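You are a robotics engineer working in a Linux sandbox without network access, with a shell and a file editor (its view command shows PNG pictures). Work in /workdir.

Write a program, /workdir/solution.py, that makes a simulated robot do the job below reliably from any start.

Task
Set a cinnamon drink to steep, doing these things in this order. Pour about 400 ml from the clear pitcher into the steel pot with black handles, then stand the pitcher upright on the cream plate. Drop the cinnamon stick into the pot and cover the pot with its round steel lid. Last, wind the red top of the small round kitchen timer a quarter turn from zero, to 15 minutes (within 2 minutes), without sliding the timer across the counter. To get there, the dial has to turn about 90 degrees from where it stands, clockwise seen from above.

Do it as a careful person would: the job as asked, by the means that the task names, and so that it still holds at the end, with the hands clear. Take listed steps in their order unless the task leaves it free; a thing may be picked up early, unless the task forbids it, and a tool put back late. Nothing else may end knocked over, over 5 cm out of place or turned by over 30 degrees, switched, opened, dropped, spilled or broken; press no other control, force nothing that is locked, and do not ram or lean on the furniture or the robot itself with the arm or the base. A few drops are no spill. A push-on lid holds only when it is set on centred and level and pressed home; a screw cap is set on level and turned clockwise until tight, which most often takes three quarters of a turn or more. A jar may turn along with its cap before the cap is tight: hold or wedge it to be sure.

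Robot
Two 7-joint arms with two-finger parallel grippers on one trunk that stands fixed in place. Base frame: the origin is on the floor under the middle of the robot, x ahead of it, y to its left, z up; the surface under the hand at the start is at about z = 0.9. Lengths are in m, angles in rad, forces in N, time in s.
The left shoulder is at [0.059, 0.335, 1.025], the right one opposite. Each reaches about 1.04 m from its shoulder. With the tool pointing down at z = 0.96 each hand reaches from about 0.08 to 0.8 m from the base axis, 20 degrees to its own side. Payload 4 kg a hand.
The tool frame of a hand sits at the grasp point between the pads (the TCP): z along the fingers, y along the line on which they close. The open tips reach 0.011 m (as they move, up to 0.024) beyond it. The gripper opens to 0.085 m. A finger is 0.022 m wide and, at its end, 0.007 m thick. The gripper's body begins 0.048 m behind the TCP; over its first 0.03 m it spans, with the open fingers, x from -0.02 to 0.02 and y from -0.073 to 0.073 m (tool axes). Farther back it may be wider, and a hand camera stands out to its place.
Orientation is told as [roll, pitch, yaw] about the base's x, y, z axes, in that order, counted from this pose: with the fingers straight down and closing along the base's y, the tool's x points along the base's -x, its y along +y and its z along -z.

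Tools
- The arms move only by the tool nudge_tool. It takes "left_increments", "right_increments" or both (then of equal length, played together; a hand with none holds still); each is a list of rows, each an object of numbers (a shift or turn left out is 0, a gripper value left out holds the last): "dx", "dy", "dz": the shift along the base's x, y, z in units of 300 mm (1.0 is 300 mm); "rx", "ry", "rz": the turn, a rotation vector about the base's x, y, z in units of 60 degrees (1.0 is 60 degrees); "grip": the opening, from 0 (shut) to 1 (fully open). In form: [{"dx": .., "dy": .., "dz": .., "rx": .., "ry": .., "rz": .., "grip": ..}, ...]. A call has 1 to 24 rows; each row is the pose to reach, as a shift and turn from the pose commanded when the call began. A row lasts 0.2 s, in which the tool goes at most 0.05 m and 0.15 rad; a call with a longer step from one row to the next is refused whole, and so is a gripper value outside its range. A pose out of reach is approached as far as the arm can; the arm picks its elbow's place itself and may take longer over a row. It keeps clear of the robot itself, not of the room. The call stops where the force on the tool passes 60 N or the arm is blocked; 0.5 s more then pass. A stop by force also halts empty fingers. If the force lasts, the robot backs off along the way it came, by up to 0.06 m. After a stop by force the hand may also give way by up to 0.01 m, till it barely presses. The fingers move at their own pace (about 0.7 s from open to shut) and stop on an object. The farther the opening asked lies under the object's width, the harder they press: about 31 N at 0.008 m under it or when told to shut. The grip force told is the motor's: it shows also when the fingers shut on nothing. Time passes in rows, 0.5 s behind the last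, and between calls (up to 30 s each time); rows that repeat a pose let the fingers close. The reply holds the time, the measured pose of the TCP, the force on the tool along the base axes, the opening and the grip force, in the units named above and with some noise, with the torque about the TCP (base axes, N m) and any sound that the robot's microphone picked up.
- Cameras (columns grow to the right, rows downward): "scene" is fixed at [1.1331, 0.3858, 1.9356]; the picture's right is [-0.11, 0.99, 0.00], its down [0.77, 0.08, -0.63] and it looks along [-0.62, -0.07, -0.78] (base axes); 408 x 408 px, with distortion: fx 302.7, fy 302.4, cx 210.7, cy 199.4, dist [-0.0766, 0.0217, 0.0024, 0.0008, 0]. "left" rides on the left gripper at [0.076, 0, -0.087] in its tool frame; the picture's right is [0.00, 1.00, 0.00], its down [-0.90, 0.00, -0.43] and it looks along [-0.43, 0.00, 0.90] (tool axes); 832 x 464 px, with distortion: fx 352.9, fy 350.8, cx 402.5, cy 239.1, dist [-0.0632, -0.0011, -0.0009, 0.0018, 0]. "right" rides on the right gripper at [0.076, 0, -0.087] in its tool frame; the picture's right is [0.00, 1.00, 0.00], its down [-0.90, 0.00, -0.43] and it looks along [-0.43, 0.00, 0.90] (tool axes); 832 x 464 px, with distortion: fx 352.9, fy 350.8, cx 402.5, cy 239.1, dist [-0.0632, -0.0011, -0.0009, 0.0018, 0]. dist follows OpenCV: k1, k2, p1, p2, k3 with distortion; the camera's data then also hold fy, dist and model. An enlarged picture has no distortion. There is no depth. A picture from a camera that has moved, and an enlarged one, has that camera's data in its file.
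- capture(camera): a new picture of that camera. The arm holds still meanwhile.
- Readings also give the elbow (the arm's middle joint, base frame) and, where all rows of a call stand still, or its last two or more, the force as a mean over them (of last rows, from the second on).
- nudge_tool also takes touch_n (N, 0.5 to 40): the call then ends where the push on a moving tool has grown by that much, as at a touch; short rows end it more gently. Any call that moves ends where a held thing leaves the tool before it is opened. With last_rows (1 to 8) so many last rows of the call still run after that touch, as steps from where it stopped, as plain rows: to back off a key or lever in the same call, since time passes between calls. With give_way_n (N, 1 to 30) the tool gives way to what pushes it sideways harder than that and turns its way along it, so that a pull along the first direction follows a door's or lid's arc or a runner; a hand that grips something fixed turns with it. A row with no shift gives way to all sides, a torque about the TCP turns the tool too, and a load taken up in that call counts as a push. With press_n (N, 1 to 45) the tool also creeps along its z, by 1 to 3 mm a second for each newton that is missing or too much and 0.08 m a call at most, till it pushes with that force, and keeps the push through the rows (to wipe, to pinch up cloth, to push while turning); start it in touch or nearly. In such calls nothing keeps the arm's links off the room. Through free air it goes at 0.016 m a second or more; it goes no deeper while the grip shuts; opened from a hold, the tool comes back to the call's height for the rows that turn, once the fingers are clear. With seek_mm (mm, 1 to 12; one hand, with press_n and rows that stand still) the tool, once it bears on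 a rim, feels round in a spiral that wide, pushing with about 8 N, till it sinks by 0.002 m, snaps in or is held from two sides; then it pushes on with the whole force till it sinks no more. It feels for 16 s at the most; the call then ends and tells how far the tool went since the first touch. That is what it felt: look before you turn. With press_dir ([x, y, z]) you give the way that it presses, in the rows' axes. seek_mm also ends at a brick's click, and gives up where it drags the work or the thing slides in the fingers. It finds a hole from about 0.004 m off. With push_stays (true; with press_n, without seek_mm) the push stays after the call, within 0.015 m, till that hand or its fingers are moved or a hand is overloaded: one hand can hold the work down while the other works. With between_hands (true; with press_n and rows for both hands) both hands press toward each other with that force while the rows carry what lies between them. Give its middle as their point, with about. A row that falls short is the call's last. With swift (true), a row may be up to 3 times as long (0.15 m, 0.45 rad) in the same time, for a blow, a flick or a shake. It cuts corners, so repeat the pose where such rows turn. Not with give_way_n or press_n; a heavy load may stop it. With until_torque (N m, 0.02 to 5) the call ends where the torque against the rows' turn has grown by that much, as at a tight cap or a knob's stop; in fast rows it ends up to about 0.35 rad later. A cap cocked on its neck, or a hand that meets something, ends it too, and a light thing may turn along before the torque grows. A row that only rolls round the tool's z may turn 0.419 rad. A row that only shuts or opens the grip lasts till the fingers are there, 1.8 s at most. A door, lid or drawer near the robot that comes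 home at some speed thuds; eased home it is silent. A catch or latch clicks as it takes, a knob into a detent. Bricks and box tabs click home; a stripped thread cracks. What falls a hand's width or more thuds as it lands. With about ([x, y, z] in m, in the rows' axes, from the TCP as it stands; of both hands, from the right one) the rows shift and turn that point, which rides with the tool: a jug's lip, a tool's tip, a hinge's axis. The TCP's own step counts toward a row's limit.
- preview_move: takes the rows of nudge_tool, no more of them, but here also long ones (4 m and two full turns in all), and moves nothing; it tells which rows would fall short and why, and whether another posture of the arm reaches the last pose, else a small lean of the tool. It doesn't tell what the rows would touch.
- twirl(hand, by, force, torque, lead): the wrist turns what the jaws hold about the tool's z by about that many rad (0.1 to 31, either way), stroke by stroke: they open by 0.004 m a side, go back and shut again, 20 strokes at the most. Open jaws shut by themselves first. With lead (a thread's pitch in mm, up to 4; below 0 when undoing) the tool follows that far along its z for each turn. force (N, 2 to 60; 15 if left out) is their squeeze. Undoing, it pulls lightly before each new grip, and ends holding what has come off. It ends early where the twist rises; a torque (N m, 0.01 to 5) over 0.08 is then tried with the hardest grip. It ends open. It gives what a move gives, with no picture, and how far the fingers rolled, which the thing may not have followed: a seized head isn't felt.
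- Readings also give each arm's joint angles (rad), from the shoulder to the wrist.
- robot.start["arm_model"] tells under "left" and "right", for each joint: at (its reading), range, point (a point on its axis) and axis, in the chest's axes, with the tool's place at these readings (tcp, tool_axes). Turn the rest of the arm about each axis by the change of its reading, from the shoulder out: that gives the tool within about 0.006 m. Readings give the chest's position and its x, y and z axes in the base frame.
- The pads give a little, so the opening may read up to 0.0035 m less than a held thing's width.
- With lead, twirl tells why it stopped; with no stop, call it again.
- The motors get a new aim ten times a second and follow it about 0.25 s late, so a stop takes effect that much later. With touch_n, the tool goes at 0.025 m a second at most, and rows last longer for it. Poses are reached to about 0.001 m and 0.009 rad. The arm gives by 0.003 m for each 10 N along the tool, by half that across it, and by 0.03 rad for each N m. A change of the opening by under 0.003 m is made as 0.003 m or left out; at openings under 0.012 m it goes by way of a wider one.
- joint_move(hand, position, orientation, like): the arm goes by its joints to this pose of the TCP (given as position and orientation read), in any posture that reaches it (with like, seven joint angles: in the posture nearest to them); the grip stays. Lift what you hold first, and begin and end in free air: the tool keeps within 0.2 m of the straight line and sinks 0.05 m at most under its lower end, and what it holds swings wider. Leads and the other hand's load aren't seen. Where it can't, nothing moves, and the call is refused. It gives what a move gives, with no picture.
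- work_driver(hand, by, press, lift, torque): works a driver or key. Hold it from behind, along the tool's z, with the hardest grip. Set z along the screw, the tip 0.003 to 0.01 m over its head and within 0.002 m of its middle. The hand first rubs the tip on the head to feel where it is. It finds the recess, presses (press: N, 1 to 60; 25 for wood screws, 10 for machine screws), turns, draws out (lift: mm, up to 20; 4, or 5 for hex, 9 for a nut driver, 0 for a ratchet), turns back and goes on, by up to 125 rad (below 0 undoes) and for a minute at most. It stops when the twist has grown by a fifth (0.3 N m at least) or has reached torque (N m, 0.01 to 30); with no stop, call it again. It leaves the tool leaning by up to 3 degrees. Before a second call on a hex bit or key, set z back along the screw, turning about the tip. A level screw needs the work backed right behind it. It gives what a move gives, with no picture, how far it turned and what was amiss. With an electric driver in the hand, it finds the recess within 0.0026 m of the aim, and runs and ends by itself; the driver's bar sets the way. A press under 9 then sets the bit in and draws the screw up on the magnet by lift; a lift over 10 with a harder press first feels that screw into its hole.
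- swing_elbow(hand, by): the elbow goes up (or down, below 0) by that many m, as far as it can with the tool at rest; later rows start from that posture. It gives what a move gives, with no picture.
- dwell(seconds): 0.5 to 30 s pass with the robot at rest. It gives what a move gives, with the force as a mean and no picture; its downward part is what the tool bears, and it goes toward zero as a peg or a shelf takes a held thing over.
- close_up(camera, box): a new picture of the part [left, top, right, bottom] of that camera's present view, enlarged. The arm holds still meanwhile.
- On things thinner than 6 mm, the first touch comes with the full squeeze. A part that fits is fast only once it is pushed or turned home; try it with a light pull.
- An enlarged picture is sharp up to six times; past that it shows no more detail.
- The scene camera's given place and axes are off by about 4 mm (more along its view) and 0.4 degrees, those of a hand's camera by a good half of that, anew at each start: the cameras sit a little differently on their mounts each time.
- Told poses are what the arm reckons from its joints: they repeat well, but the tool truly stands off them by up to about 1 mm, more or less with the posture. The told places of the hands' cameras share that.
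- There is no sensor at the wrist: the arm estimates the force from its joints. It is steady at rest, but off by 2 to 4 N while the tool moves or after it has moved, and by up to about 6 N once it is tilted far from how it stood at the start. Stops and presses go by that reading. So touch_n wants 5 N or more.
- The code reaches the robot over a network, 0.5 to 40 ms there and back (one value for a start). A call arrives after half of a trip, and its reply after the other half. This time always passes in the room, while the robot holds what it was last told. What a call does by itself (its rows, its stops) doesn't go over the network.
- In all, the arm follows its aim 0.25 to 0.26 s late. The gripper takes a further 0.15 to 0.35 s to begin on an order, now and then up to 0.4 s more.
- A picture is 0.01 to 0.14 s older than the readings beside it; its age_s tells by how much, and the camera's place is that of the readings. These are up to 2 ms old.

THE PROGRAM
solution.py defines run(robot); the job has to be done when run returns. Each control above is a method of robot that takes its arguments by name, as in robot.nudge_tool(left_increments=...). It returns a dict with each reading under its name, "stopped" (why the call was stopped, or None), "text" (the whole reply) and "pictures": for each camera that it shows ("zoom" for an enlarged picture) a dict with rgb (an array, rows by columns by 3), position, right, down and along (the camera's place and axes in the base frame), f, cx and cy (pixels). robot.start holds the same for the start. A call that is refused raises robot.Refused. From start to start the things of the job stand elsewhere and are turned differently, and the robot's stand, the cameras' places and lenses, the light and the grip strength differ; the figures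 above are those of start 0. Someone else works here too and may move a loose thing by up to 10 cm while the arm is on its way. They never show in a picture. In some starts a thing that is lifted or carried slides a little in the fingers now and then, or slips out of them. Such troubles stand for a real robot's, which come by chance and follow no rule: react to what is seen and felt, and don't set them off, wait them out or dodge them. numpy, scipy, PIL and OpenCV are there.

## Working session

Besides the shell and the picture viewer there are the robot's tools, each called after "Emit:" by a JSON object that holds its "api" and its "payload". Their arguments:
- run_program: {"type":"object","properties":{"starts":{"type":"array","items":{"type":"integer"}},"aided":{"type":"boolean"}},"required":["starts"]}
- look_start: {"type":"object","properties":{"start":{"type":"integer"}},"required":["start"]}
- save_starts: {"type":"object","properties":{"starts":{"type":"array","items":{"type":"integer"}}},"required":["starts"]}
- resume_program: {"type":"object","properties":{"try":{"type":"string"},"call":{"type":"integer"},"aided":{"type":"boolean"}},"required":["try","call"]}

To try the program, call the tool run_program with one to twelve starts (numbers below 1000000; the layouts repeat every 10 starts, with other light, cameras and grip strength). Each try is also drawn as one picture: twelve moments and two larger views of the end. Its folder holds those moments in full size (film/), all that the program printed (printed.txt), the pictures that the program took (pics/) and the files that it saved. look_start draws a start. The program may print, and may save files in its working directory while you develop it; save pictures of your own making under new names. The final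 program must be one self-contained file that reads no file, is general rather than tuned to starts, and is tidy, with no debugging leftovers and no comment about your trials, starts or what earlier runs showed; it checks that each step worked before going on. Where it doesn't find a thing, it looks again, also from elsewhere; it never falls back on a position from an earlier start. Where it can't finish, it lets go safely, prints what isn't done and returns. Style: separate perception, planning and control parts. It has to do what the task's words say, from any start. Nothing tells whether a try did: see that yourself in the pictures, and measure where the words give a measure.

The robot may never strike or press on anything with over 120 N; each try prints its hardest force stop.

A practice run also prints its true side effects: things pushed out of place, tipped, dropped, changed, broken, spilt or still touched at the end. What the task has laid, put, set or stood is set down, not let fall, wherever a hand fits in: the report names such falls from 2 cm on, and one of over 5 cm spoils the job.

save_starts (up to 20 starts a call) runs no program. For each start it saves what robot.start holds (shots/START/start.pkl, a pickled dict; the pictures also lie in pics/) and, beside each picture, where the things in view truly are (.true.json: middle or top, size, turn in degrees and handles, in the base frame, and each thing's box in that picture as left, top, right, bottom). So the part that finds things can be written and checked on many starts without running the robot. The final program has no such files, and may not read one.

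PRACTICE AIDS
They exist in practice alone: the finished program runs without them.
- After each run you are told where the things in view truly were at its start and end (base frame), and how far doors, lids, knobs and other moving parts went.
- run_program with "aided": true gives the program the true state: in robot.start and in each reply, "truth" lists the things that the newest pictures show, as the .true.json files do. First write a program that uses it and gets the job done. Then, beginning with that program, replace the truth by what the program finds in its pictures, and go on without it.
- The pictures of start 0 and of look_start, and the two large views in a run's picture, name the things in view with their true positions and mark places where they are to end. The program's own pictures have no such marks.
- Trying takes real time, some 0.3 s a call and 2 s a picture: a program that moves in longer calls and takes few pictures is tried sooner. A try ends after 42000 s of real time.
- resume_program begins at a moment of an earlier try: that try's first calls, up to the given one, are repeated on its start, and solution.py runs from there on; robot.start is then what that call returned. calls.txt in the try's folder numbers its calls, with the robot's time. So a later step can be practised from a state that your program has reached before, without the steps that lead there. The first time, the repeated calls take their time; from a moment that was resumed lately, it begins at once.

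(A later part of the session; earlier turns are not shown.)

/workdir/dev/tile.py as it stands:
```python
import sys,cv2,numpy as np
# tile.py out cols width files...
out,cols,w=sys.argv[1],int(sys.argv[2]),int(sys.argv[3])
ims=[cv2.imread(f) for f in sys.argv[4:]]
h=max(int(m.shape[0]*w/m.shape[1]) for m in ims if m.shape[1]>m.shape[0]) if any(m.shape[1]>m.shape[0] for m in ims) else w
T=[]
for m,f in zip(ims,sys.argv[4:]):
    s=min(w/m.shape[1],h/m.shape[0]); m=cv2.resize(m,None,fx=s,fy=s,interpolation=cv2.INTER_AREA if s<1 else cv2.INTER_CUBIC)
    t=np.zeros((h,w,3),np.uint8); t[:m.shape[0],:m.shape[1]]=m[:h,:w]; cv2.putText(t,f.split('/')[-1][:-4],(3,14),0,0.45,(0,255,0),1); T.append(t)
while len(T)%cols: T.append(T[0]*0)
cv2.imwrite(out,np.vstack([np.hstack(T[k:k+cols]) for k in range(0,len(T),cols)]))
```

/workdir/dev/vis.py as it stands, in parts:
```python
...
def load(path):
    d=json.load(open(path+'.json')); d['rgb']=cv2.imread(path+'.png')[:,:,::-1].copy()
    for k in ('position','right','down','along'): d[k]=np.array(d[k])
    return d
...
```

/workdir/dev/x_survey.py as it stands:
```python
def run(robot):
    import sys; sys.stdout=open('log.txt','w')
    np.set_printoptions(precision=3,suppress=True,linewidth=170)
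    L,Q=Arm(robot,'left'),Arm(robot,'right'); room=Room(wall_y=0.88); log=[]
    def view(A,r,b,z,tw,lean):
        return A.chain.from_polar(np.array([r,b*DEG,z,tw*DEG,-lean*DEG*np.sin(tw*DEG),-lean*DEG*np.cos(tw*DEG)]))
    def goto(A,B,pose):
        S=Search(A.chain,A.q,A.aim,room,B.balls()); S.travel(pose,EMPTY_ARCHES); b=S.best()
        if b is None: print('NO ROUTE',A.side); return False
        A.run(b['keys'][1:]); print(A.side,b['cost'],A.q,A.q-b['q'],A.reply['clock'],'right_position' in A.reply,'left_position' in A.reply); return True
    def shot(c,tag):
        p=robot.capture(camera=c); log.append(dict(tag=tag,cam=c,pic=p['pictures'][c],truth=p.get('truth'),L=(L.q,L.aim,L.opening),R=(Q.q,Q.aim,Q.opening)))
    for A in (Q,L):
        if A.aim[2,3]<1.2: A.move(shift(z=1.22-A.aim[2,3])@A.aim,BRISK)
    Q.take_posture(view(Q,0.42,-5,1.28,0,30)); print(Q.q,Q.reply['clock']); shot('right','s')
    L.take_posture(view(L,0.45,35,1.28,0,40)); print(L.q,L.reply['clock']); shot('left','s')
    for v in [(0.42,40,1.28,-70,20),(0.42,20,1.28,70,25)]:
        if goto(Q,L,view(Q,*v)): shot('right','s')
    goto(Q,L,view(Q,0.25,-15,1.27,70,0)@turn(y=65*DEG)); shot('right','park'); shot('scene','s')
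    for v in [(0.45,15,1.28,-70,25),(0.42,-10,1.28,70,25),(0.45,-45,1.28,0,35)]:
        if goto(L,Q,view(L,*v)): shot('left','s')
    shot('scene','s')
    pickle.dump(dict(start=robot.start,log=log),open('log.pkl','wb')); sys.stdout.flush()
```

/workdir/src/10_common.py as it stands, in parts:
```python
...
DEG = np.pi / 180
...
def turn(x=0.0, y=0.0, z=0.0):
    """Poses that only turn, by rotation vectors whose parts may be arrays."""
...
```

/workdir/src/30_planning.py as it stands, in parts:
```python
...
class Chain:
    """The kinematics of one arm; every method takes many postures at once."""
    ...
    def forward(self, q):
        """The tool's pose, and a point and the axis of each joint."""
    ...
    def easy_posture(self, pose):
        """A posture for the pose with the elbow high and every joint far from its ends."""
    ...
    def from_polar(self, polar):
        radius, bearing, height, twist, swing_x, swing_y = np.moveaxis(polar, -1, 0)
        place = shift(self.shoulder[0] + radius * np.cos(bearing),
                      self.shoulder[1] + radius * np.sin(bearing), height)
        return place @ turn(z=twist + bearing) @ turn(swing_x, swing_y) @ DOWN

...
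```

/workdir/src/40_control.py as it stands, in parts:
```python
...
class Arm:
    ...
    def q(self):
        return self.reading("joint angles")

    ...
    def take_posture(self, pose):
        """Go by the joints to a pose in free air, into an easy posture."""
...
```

Emit:
{"api": "run_program", "payload": {"starts": [0], "aided": true}}

```text
start 0: the program ran to its end; ended at 46 s after 21 calls; force stops 0; side effects: none; picture: runs/013_start0/film.png
truly, at the start (base frame, m): plastic pitcher middle [0.318, 0.234, 1.0], turned 180.0 degrees; steel pot middle [0.565, 0.729, 0.954], turned 164.0 degrees; plastic plate middle [0.603, 0.283, 0.909], turned -4.0 degrees; cinnamon stick middle [0.541, 0.087, 0.905], turned -7.0 degrees; steel pot lid middle [0.551, -0.123, 0.919], turned -175.0 degrees; dial middle [0.28, -0.058, 0.948], turned to 0.0 degrees (shut 0.0, open 355.0); kitchen timer middle [0.28, -0.058, 0.917], turned 164.0 degrees
truly, at the end (base frame, m): plastic pitcher middle [0.318, 0.234, 1.0], turned 180.0 degrees; steel pot middle [0.565, 0.729, 0.954], turned 164.0 degrees; plastic plate middle [0.603, 0.283, 0.909], turned -4.0 degrees; cinnamon stick middle [0.541, 0.087, 0.905], turned -7.0 degrees; steel pot lid middle [0.551, -0.123, 0.919], turned -175.0 degrees; dial middle [0.28, -0.058, 0.948], turned to 0.0 degrees (shut 0.0, open 355.0); kitchen timer middle [0.28, -0.058, 0.917], turned 164.0 degrees
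truly, parts that move: dial turns from 0 (shut) to 355 (open) degrees: 0 at the start, 0 to 0 on the way, 0 at the end
```

```bash
cd /workdir; cat runs/013_start0/log.txt; python3 dev/tile.py pics/t.png 3 640 $(ls runs/013_start0/pics/*.png | grep -v 000_)
```

```text
[-0.075 -0.066  0.028  1.302 -0.009  1.381  0.019] 7.4
[-0.59  -0.124  0.038  1.456 -0.01   1.112  0.017] 16.5
right 0.12376658985378486 [ 0.393  0.077 -0.333  1.086  0.038  1.634 -1.236] [ 0.015 -0.001  0.01   0.002  0.006 -0.001 -0.005] 19.7 True True
right 1.391641592119535 [-0.056  0.007 -0.387  1.192 -0.003  1.503  1.239] [ 0.03  -0.004  0.032  0.005 -0.    -0.006  0.   ] 27.4 True True
NO ROUTE right
left 0.11661470717350571 [-0.326  0.07  -0.051  1.122 -0.003  1.515  1.234] [ 0.011  0.002  0.011 -0.003 -0.001  0.003 -0.002] 32.7 True True
left 0.9861296608664845 [ 0.087 -0.01  -0.068  1.208 -0.005  1.506 -1.204] [ 0.005 -0.     0.001  0.002  0.006 -0.003 -0.004] 39.6 True True
left 0.11547692980727749 [ 0.4   -0.075 -0.323  1.353 -0.059  1.248  0.054] [ 0.003 -0.001  0.001  0.     0.    -0.001 -0.004] 45.8 True True
```

View /workdir/pics/t.png

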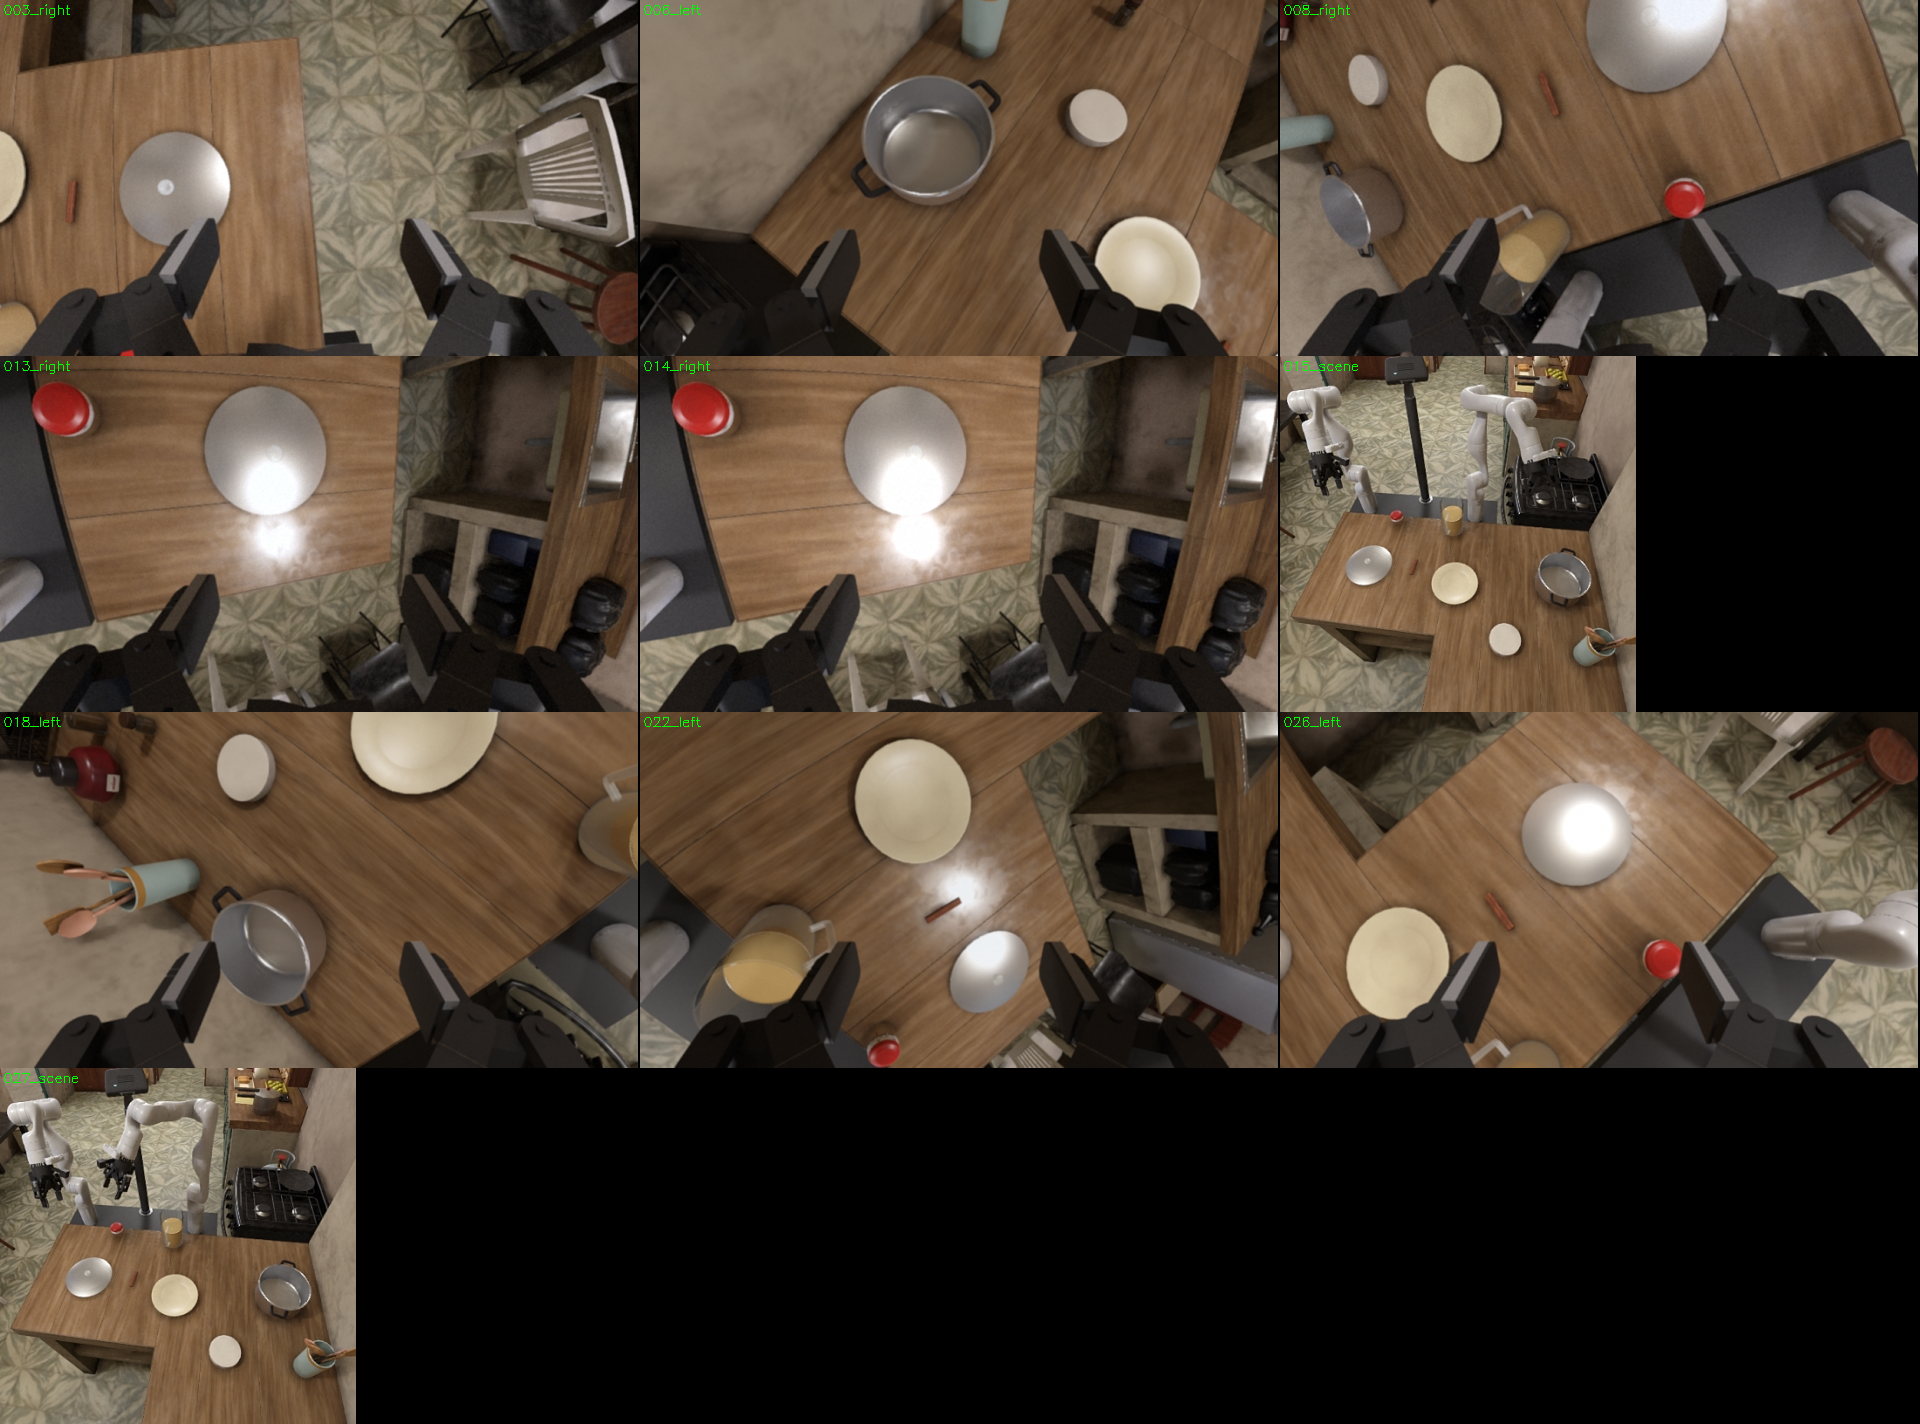

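```bash
cd /workdir; cat > /tmp/t.py <<'E'
exec(open('/workdir/dev/plantest.py').read().split("if __name__")[0])
st=pickle.load(open('/workdir/shots/0/start.pkl','rb')); C=Chain(st,'right')
def view(C,r,b,z,tw,lean): return C.from_polar(np.array([r,b*DEG,z,tw*DEG,-lean*DEG*np.sin(tw*DEG),-lean*DEG*np.cos(tw*DEG)]))
for r,b,z,tw,l in [(0.3,0,1.27,60,55),(0.33,5,1.3,50,60),(0.35,10,1.3,45,65),(0.3,10,1.32,45,65),(0.3,0,1.3,55,65)]:
    P=view(C,r,b,z,tw,0)@turn(y=l*DEG); q=C.easy_posture(P); print(P[:3,3],P[:3,2],q, None if q is None else C.forward(q[None])[1][0,[3,5]])
E
python3 /tmp/t.py
```

```text
[ 0.364 -0.334  1.27 ] [ 0.41   0.709 -0.574] [ 0.481 -0.264  1.068  1.657 -0.73   1.642  1.569] [[-0.028 -0.386  1.432]
 [ 0.237 -0.553  1.447]]
[ 0.393 -0.305  1.3  ] [ 0.497  0.709 -0.5  ] [ 0.004 -0.184  0.667  1.669 -0.936  1.636  1.555] [[-0.013 -0.337  1.439]
 [ 0.239 -0.525  1.455]]
[ 0.409 -0.273  1.3  ] [ 0.52   0.742 -0.423] [-0.507 -0.15   0.196  1.752 -1.102  1.638  1.64 ] [[ 0.004 -0.305  1.441]
 [ 0.248 -0.503  1.431]]
[ 0.36  -0.282  1.32 ] [ 0.52   0.742 -0.423] [-0.047 -0.292  0.595  1.748 -0.974  1.619  1.52 ] [[-0.058 -0.331  1.429]
 [ 0.199 -0.511  1.451]]
[ 0.364 -0.334  1.3  ] [ 0.52   0.742 -0.423] [ 0.604 -0.46   1.044  1.733 -0.722  1.433  1.421] [[-0.085 -0.44   1.404]
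 [ 0.203 -0.564  1.431]]
```

```bash
cd /workdir; python3 - <<'E'
s=open('dev/x_survey.py').read()
a=s.index("    Q.take_posture"); b=s.index("    pickle.dump")
s=s[:a]+'''    Q.take_posture(view(Q,0.42,10,1.28,0,25)); print(Q.q,Q.reply['clock'])
    L.take_posture(view(L,0.45,30,1.28,0,40)); print(L.q,L.reply['clock']); shot('left','s')
    for v in [(0.45,45,1.27,45,15),(0.45,25,1.27,0,28),(0.45,5,1.27,-75,12)]:
        if goto(Q,L,view(Q,*v)): shot('right','s')
    goto(Q,L,view(Q,0.37,-5,1.28,52,0)@turn(y=60*DEG)); shot('right','park'); shot('scene','s')
    for v in [(0.45,-5,1.27,-70,20),(0.42,-35,1.27,0,25),(0.42,5,1.27,75,12)]:
        if goto(L,Q,view(L,*v)): shot('left','s')
'''+s[b:]
open('dev/x_survey.py','w').write(s)
E
(cat src/10_common.py src/30_planning.py src/40_control.py; echo "import pickle"; cat dev/x_survey.py) > solution.py
```

```text
(no output)
```

Emit:
{"api": "run_program", "payload": {"starts": [10,1,2,4,5,6,17,8,9,18,12,16], "aided": true}}

```text
start 10: the program ran to its end; ended at 53 s after 22 calls; force stops 0; side effects: none; picture: runs/014_start10/film.png
truly, at the start (base frame, m): plastic pitcher middle [0.318, 0.234, 1.0], turned 180.0 degrees; steel pot middle [0.565, 0.729, 0.954], turned 164.0 degrees; plastic plate middle [0.603, 0.283, 0.909], turned -4.0 degrees; cinnamon stick middle [0.541, 0.087, 0.905], turned -7.0 degrees; steel pot lid middle [0.551, -0.123, 0.919], turned -175.0 degrees; dial middle [0.28, -0.058, 0.948], turned to 0.0 degrees (shut 0.0, open 355.0); kitchen timer middle [0.28, -0.058, 0.917], turned 164.0 degrees
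truly, at the end (base frame, m): plastic pitcher middle [0.318, 0.234, 1.0], turned 180.0 degrees; steel pot middle [0.565, 0.729, 0.954], turned 164.0 degrees; plastic plate middle [0.603, 0.283, 0.909], turned -4.0 degrees; cinnamon stick middle [0.541, 0.087, 0.905], turned -7.0 degrees; steel pot lid middle [0.551, -0.123, 0.919], turned -175.0 degrees; dial middle [0.28, -0.058, 0.948], turned to 0.0 degrees (shut 0.0, open 355.0); kitchen timer middle [0.28, -0.058, 0.917], turned 164.0 degrees
truly, parts that move: dial turns from 0 (shut) to 355 (open) degrees: 0 at the start, 0 to 0 on the way, 0 at the end

start 1: the program ran to its end; ended at 54 s after 22 calls; force stops 0; side effects: none; picture: runs/014_start1/film.png
truly, at the start (base frame, m): plastic pitcher middle [0.252, 0.313, 1.0], turned 75.0 degrees; steel pot middle [0.34, 0.665, 0.954], turned -117.0 degrees; plastic plate middle [0.588, 0.112, 0.909], turned -161.0 degrees; cinnamon stick middle [0.279, 0.061, 0.905], turned 119.0 degrees; steel pot lid middle [0.49, -0.209, 0.919], turned 163.0 degrees; dial middle [0.4, -0.011, 0.948], turned to 0.0 degrees (shut 0.0, open 355.0); kitchen timer middle [0.4, -0.011, 0.917], turned -137.0 degrees
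truly, at the end (base frame, m): plastic pitcher middle [0.252, 0.313, 1.0], turned 75.0 degrees; steel pot middle [0.34, 0.665, 0.954], turned -117.0 degrees; plastic plate middle [0.588, 0.112, 0.909], turned -161.0 degrees; cinnamon stick middle [0.279, 0.061, 0.905], turned 119.0 degrees; steel pot lid middle [0.49, -0.209, 0.919], turned 163.0 degrees; dial middle [0.4, -0.011, 0.948], turned to 0.0 degrees (shut 0.0, open 355.0); kitchen timer middle [0.4, -0.011, 0.917], turned -137.0 degrees
truly, parts that move: dial turns from 0 (shut) to 355 (open) degrees: 0 at the start, 0 to 0 on the way, 0 at the end

start 2: the program ran to its end; ended at 53 s after 22 calls; force stops 0; side effects: none; picture: runs/014_start2/film.png
truly, at the start (base frame, m): plastic pitcher middle [0.403, 0.119, 1.0], turned -119.0 degrees; steel pot middle [0.469, 0.651, 0.954], turned -82.0 degrees; plastic plate middle [0.67, 0.09, 0.909], turned 88.0 degrees; cinnamon stick middle [0.221, 0.221, 0.905], turned 23.0 degrees; steel pot lid middle [0.635, -0.263, 0.919], turned 118.0 degrees; dial middle [0.302, -0.327, 0.948], turned to 0.0 degrees (shut 0.0, open 355.0); kitchen timer middle [0.302, -0.327, 0.917], turned 85.0 degrees
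truly, at the end (base frame, m): plastic pitcher middle [0.403, 0.119, 1.0], turned -119.0 degrees; steel pot middle [0.469, 0.651, 0.954], turned -82.0 degrees; plastic plate middle [0.67, 0.09, 0.909], turned 88.0 degrees; cinnamon stick middle [0.221, 0.221, 0.905], turned 23.0 degrees; steel pot lid middle [0.635, -0.263, 0.919], turned 118.0 degrees; dial middle [0.302, -0.327, 0.948], turned to 0.0 degrees (shut 0.0, open 355.0); kitchen timer middle [0.302, -0.327, 0.917], turned 85.0 degrees
truly, parts that move: dial turns from 0 (shut) to 355 (open) degrees: 0 at the start, 0 to 0 on the way, 0 at the end

start 4: the program ran to its end; ended at 54 s after 22 calls; force stops 0; side effects: none; picture: runs/014_start4/film.png
truly, at the start (base frame, m): plastic pitcher middle [0.419, 0.339, 1.0], turned -137.0 degrees; steel pot middle [0.546, 0.831, 0.954], turned 90.0 degrees; plastic plate middle [0.653, 0.399, 0.909], turned 5.0 degrees; cinnamon stick middle [0.603, 0.231, 0.905], turned -163.0 degrees; steel pot lid middle [0.52, -0.05, 0.919], turned 107.0 degrees; dial middle [0.368, 0.162, 0.948], turned to 0.0 degrees (shut 0.0, open 355.0); kitchen timer middle [0.368, 0.162, 0.917], turned -83.0 degrees
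truly, at the end (base frame, m): plastic pitcher middle [0.419, 0.339, 1.0], turned -137.0 degrees; steel pot middle [0.546, 0.831, 0.954], turned 90.0 degrees; plastic plate middle [0.653, 0.399, 0.909], turned 5.0 degrees; cinnamon stick middle [0.603, 0.231, 0.905], turned -163.0 degrees; steel pot lid middle [0.52, -0.05, 0.919], turned 107.0 degrees; dial middle [0.368, 0.162, 0.948], turned to 0.0 degrees (shut 0.0, open 355.0); kitchen timer middle [0.368, 0.162, 0.917], turned -83.0 degrees
truly, parts that move: dial turns from 0 (shut) to 355 (open) degrees: 0 at the start, 0 to 0 on the way, 0 at the end

start 5: the program ran to its end; ended at 53 s after 22 calls; force stops 0; side effects: none; picture: runs/014_start5/film.png
truly, at the start (base frame, m): plastic pitcher middle [0.485, 0.336, 1.0], turned -91.0 degrees; steel pot middle [0.606, 0.673, 0.954], turned -115.0 degrees; plastic plate middle [0.746, 0.26, 0.909], turned 0.0 degrees; cinnamon stick middle [0.321, 0.125, 0.905], turned -64.0 degrees; steel pot lid middle [0.654, -0.199, 0.919], turned -167.0 degrees; dial middle [0.421, -0.109, 0.948], turned to 0.0 degrees (shut 0.0, open 355.0); kitchen timer middle [0.421, -0.109, 0.917], turned -99.0 degrees
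truly, at the end (base frame, m): plastic pitcher middle [0.485, 0.336, 1.0], turned -91.0 degrees; steel pot middle [0.606, 0.673, 0.954], turned -115.0 degrees; plastic plate middle [0.746, 0.26, 0.909], turned 0.0 degrees; cinnamon stick middle [0.321, 0.125, 0.905], turned -64.0 degrees; steel pot lid middle [0.654, -0.199, 0.919], turned -167.0 degrees; dial middle [0.421, -0.109, 0.948], turned to 0.0 degrees (shut 0.0, open 355.0); kitchen timer middle [0.421, -0.109, 0.917], turned -99.0 degrees
truly, parts that move: dial turns from 0 (shut) to 355 (open) degrees: 0 at the start, 0 to 0 on the way, 0 at the end

start 6: the program ran to its end; ended at 54 s after 22 calls; force stops 0; side effects: none; picture: runs/014_start6/film.png
truly, at the start (base frame, m): plastic pitcher middle [0.349, 0.115, 1.0], turned -2.0 degrees; steel pot middle [0.547, 0.451, 0.954], turned 98.0 degrees; plastic plate middle [0.58, 0.152, 0.909], turned 100.0 degrees; cinnamon stick middle [0.29, -0.01, 0.905], turned 156.0 degrees; steel pot lid middle [0.666, -0.17, 0.919], turned 2.0 degrees; dial middle [0.323, -0.162, 0.948], turned to 0.0 degrees (shut 0.0, open 355.0); kitchen timer middle [0.323, -0.162, 0.917], turned -52.0 degrees
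truly, at the end (base frame, m): plastic pitcher middle [0.349, 0.115, 1.0], turned -2.0 degrees; steel pot middle [0.547, 0.451, 0.954], turned 98.0 degrees; plastic plate middle [0.58, 0.152, 0.909], turned 100.0 degrees; cinnamon stick middle [0.29, -0.01, 0.905], turned 156.0 degrees; steel pot lid middle [0.666, -0.17, 0.919], turned 2.0 degrees; dial middle [0.323, -0.162, 0.948], turned to 0.0 degrees (shut 0.0, open 355.0); kitchen timer middle [0.323, -0.162, 0.917], turned -52.0 degrees
truly, parts that move: dial turns from 0 (shut) to 355 (open) degrees: 0 at the start, 0 to 0 on the way, 0 at the end

start 17: the program ran to its end; ended at 55 s after 23 calls; force stops 0; side effects: none; picture: runs/014_start17/film.png
truly, at the start (base frame, m): plastic pitcher middle [0.329, 0.312, 1.0], turned -166.0 degrees; steel pot middle [0.371, 0.681, 0.954], turned -126.0 degrees; plastic plate middle [0.62, 0.334, 0.909], turned 70.0 degrees; cinnamon stick middle [0.439, 0.178, 0.905], turned 116.0 degrees; steel pot lid middle [0.437, -0.16, 0.919], turned -15.0 degrees; dial middle [0.296, 0.05, 0.948], turned to 0.0 degrees (shut 0.0, open 355.0); kitchen timer middle [0.296, 0.05, 0.917], turned 111.0 degrees
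truly, at the end (base frame, m): plastic pitcher middle [0.329, 0.312, 1.0], turned -166.0 degrees; steel pot middle [0.371, 0.681, 0.954], turned -126.0 degrees; plastic plate middle [0.62, 0.334, 0.909], turned 70.0 degrees; cinnamon stick middle [0.439, 0.178, 0.905], turned 116.0 degrees; steel pot lid middle [0.437, -0.16, 0.919], turned -15.0 degrees; dial middle [0.296, 0.05, 0.948], turned to 0.0 degrees (shut 0.0, open 355.0); kitchen timer middle [0.296, 0.05, 0.917], turned 111.0 degrees
truly, parts that move: dial turns from 0 (shut) to 355 (open) degrees: 0 at the start, 0 to 0 on the way, 0 at the end

start 8: the program ran to its end; ended at 52 s after 22 calls; force stops 0; side effects: none; picture: runs/014_start8/film.png
truly, at the start (base frame, m): plastic pitcher middle [0.319, 0.21, 1.0], turned -81.0 degrees; steel pot middle [0.601, 0.777, 0.954], turned 139.0 degrees; plastic plate middle [0.538, 0.271, 0.909], turned -179.0 degrees; cinnamon stick middle [0.566, 0.053, 0.905], turned -128.0 degrees; steel pot lid middle [0.548, -0.245, 0.919], turned 15.0 degrees; dial middle [0.361, -0.206, 0.948], turned to 0.0 degrees (shut 0.0, open 355.0); kitchen timer middle [0.361, -0.206, 0.917], turned 170.0 degrees
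truly, at the end (base frame, m): plastic pitcher middle [0.319, 0.21, 1.0], turned -81.0 degrees; steel pot middle [0.601, 0.777, 0.954], turned 139.0 degrees; plastic plate middle [0.538, 0.271, 0.909], turned -179.0 degrees; cinnamon stick middle [0.566, 0.053, 0.905], turned -128.0 degrees; steel pot lid middle [0.548, -0.245, 0.919], turned 15.0 degrees; dial middle [0.361, -0.206, 0.948], turned to 0.0 degrees (shut 0.0, open 355.0); kitchen timer middle [0.361, -0.206, 0.917], turned 170.0 degrees
truly, parts that move: dial turns from 0 (shut) to 355 (open) degrees: 0 at the start, 0 to 0 on the way, 0 at the end

start 9: the program ran to its end; ended at 53 s after 22 calls; force stops 0; side effects: none; picture: runs/014_start9/film.png
truly, at the start (base frame, m): plastic pitcher middle [0.413, 0.39, 1.0], turned -86.0 degrees; steel pot middle [0.525, 0.843, 0.954], turned 11.0 degrees; plastic plate middle [0.607, 0.311, 0.909], turned 94.0 degrees; cinnamon stick middle [0.395, 0.155, 0.905], turned 97.0 degrees; steel pot lid middle [0.672, 0.05, 0.919], turned 65.0 degrees; dial middle [0.35, 0.016, 0.948], turned to 0.0 degrees (shut 0.0, open 355.0); kitchen timer middle [0.35, 0.016, 0.917], turned 27.0 degrees
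truly, at the end (base frame, m): plastic pitcher middle [0.413, 0.39, 1.0], turned -86.0 degrees; steel pot middle [0.525, 0.843, 0.954], turned 11.0 degrees; plastic plate middle [0.607, 0.311, 0.909], turned 94.0 degrees; cinnamon stick middle [0.395, 0.155, 0.905], turned 97.0 degrees; steel pot lid middle [0.672, 0.05, 0.919], turned 65.0 degrees; dial middle [0.35, 0.016, 0.948], turned to 0.0 degrees (shut 0.0, open 355.0); kitchen timer middle [0.35, 0.016, 0.917], turned 27.0 degrees
truly, parts that move: dial turns from 0 (shut) to 355 (open) degrees: 0 at the start, 0 to 0 on the way, 0 at the end

start 18: the program ran to its end; ended at 55 s after 23 calls; force stops 0; side effects: none; picture: runs/014_start18/film.png
truly, at the start (base frame, m): plastic pitcher middle [0.319, 0.211, 1.0], turned -81.0 degrees; steel pot middle [0.601, 0.777, 0.954], turned 139.0 degrees; plastic plate middle [0.538, 0.271, 0.909], turned -179.0 degrees; cinnamon stick middle [0.566, 0.053, 0.905], turned -128.0 degrees; steel pot lid middle [0.548, -0.245, 0.919], turned 15.0 degrees; dial middle [0.361, -0.206, 0.948], turned to 0.0 degrees (shut 0.0, open 355.0); kitchen timer middle [0.361, -0.206, 0.917], turned 170.0 degrees
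truly, at the end (base frame, m): plastic pitcher middle [0.319, 0.211, 1.0], turned -81.0 degrees; steel pot middle [0.601, 0.777, 0.954], turned 139.0 degrees; plastic plate middle [0.538, 0.271, 0.909], turned -179.0 degrees; cinnamon stick middle [0.566, 0.053, 0.905], turned -128.0 degrees; steel pot lid middle [0.548, -0.245, 0.919], turned 15.0 degrees; dial middle [0.361, -0.206, 0.948], turned to 0.0 degrees (shut 0.0, open 355.0); kitchen timer middle [0.361, -0.206, 0.917], turned 170.0 degrees
truly, parts that move: dial turns from 0 (shut) to 355 (open) degrees: 0 at the start, 0 to 0 on the way, 0 at the end

start 12: the program ran to its end; ended at 53 s after 22 calls; force stops 0; side effects: none; picture: runs/014_start12/film.png
truly, at the start (base frame, m): plastic pitcher middle [0.403, 0.119, 1.0], turned -119.0 degrees; steel pot middle [0.469, 0.651, 0.954], turned -82.0 degrees; plastic plate middle [0.67, 0.09, 0.909], turned 88.0 degrees; cinnamon stick middle [0.221, 0.221, 0.905], turned 23.0 degrees; steel pot lid middle [0.635, -0.263, 0.919], turned 118.0 degrees; dial middle [0.302, -0.327, 0.948], turned to 0.0 degrees (shut 0.0, open 355.0); kitchen timer middle [0.302, -0.327, 0.917], turned 85.0 degrees
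truly, at the end (base frame, m): plastic pitcher middle [0.403, 0.119, 1.0], turned -119.0 degrees; steel pot middle [0.469, 0.651, 0.954], turned -82.0 degrees; plastic plate middle [0.67, 0.09, 0.909], turned 88.0 degrees; cinnamon stick middle [0.221, 0.221, 0.905], turned 23.0 degrees; steel pot lid middle [0.635, -0.263, 0.919], turned 118.0 degrees; dial middle [0.302, -0.327, 0.948], turned to 0.0 degrees (shut 0.0, open 355.0); kitchen timer middle [0.302, -0.327, 0.917], turned 85.0 degrees
truly, parts that move: dial turns from 0 (shut) to 355 (open) degrees: 0 at the start, 0 to 0 on the way, 0 at the end

start 16: the program ran to its end; ended at 52 s after 22 calls; force stops 0; side effects: none; picture: runs/014_start16/film.png
truly, at the start (base frame, m): plastic pitcher middle [0.349, 0.115, 1.0], turned -2.0 degrees; steel pot middle [0.547, 0.451, 0.954], turned 98.0 degrees; plastic plate middle [0.58, 0.152, 0.909], turned 100.0 degrees; cinnamon stick middle [0.29, -0.01, 0.905], turned 157.0 degrees; steel pot lid middle [0.666, -0.17, 0.919], turned 2.0 degrees; dial middle [0.323, -0.162, 0.948], turned to 0.0 degrees (shut 0.0, open 355.0); kitchen timer middle [0.323, -0.162, 0.917], turned -52.0 degrees
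truly, at the end (base frame, m): plastic pitcher middle [0.349, 0.115, 1.0], turned -2.0 degrees; steel pot middle [0.547, 0.451, 0.954], turned 98.0 degrees; plastic plate middle [0.58, 0.152, 0.909], turned 100.0 degrees; cinnamon stick middle [0.29, -0.01, 0.905], turned 157.0 degrees; steel pot lid middle [0.666, -0.17, 0.919], turned 2.0 degrees; dial middle [0.323, -0.162, 0.948], turned to 0.0 degrees (shut 0.0, open 355.0); kitchen timer middle [0.323, -0.162, 0.917], turned -52.0 degrees
truly, parts that move: dial turns from 0 (shut) to 355 (open) degrees: 0 at the start, 0 to 0 on the way, 0 at the end
```

```bash
cd /workdir; grep -c "NO ROUTE" runs/014*/log.txt; cat runs/014_start17/log.txt; python3 dev/tile.py pics/t.png 3 640 $(ls runs/014_start8/pics/*.png | grep -v 000_scene)
```

```text
runs/014_start1/log.txt:0
runs/014_start10/log.txt:0
runs/014_start12/log.txt:0
runs/014_start16/log.txt:0
runs/014_start17/log.txt:0
runs/014_start18/log.txt:0
runs/014_start2/log.txt:0
runs/014_start4/log.txt:0
runs/014_start5/log.txt:0
runs/014_start6/log.txt:0
runs/014_start8/log.txt:0
runs/014_start9/log.txt:0
[-0.311 -0.01  -0.466  1.206 -0.01   1.506  0.016] 9.6
[-0.513 -0.134  0.03   1.464 -0.009  1.114  0.016] 18.1
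right 0.2777749910852544 [ 0.278  0.265 -0.812  0.93   0.264  1.759  0.607] [ 0.02  -0.005  0.033 -0.001 -0.012 -0.003  0.006] 22.4 True True
right 0.1705972419721773 [-0.119  0.019 -0.567  1.239  0.017  1.398 -0.01 ] [ 0.032 -0.002  0.031  0.001  0.002 -0.    -0.004] 26.4 True True
right 0.6845691623820127 [-0.171  0.265 -0.414  0.862  0.138  1.829 -1.391] [-0.019  0.007 -0.036 -0.004  0.016  0.006 -0.008] 31.5 True True
right 0.5493750074169287 [-0.152 -0.093  0.688  1.672 -0.986  1.627  1.637] [ 0.024 -0.004  0.021 -0.001  0.003 -0.004 -0.006] 39.3 True True
left 0.1260065181875491 [-0.112  0.126 -0.232  1.063  0.037  1.609  1.203] [ 0.006  0.001  0.007 -0.001 -0.002  0.002  0.   ] 45.4 True True
left 0.10404048058124661 [ 0.182 -0.019 -0.412  1.248 -0.01   1.477  0.017] [ 0.006  0.002 -0.002 -0.001  0.008  0.001 -0.004] 48.3 True True
left 0.6190494617205271 [-0.113  0.161 -0.019  0.974  0.003  1.798 -1.302] [ 0.019  0.     0.022 -0.001 -0.003  0.001  0.   ] 54.5 True True
```

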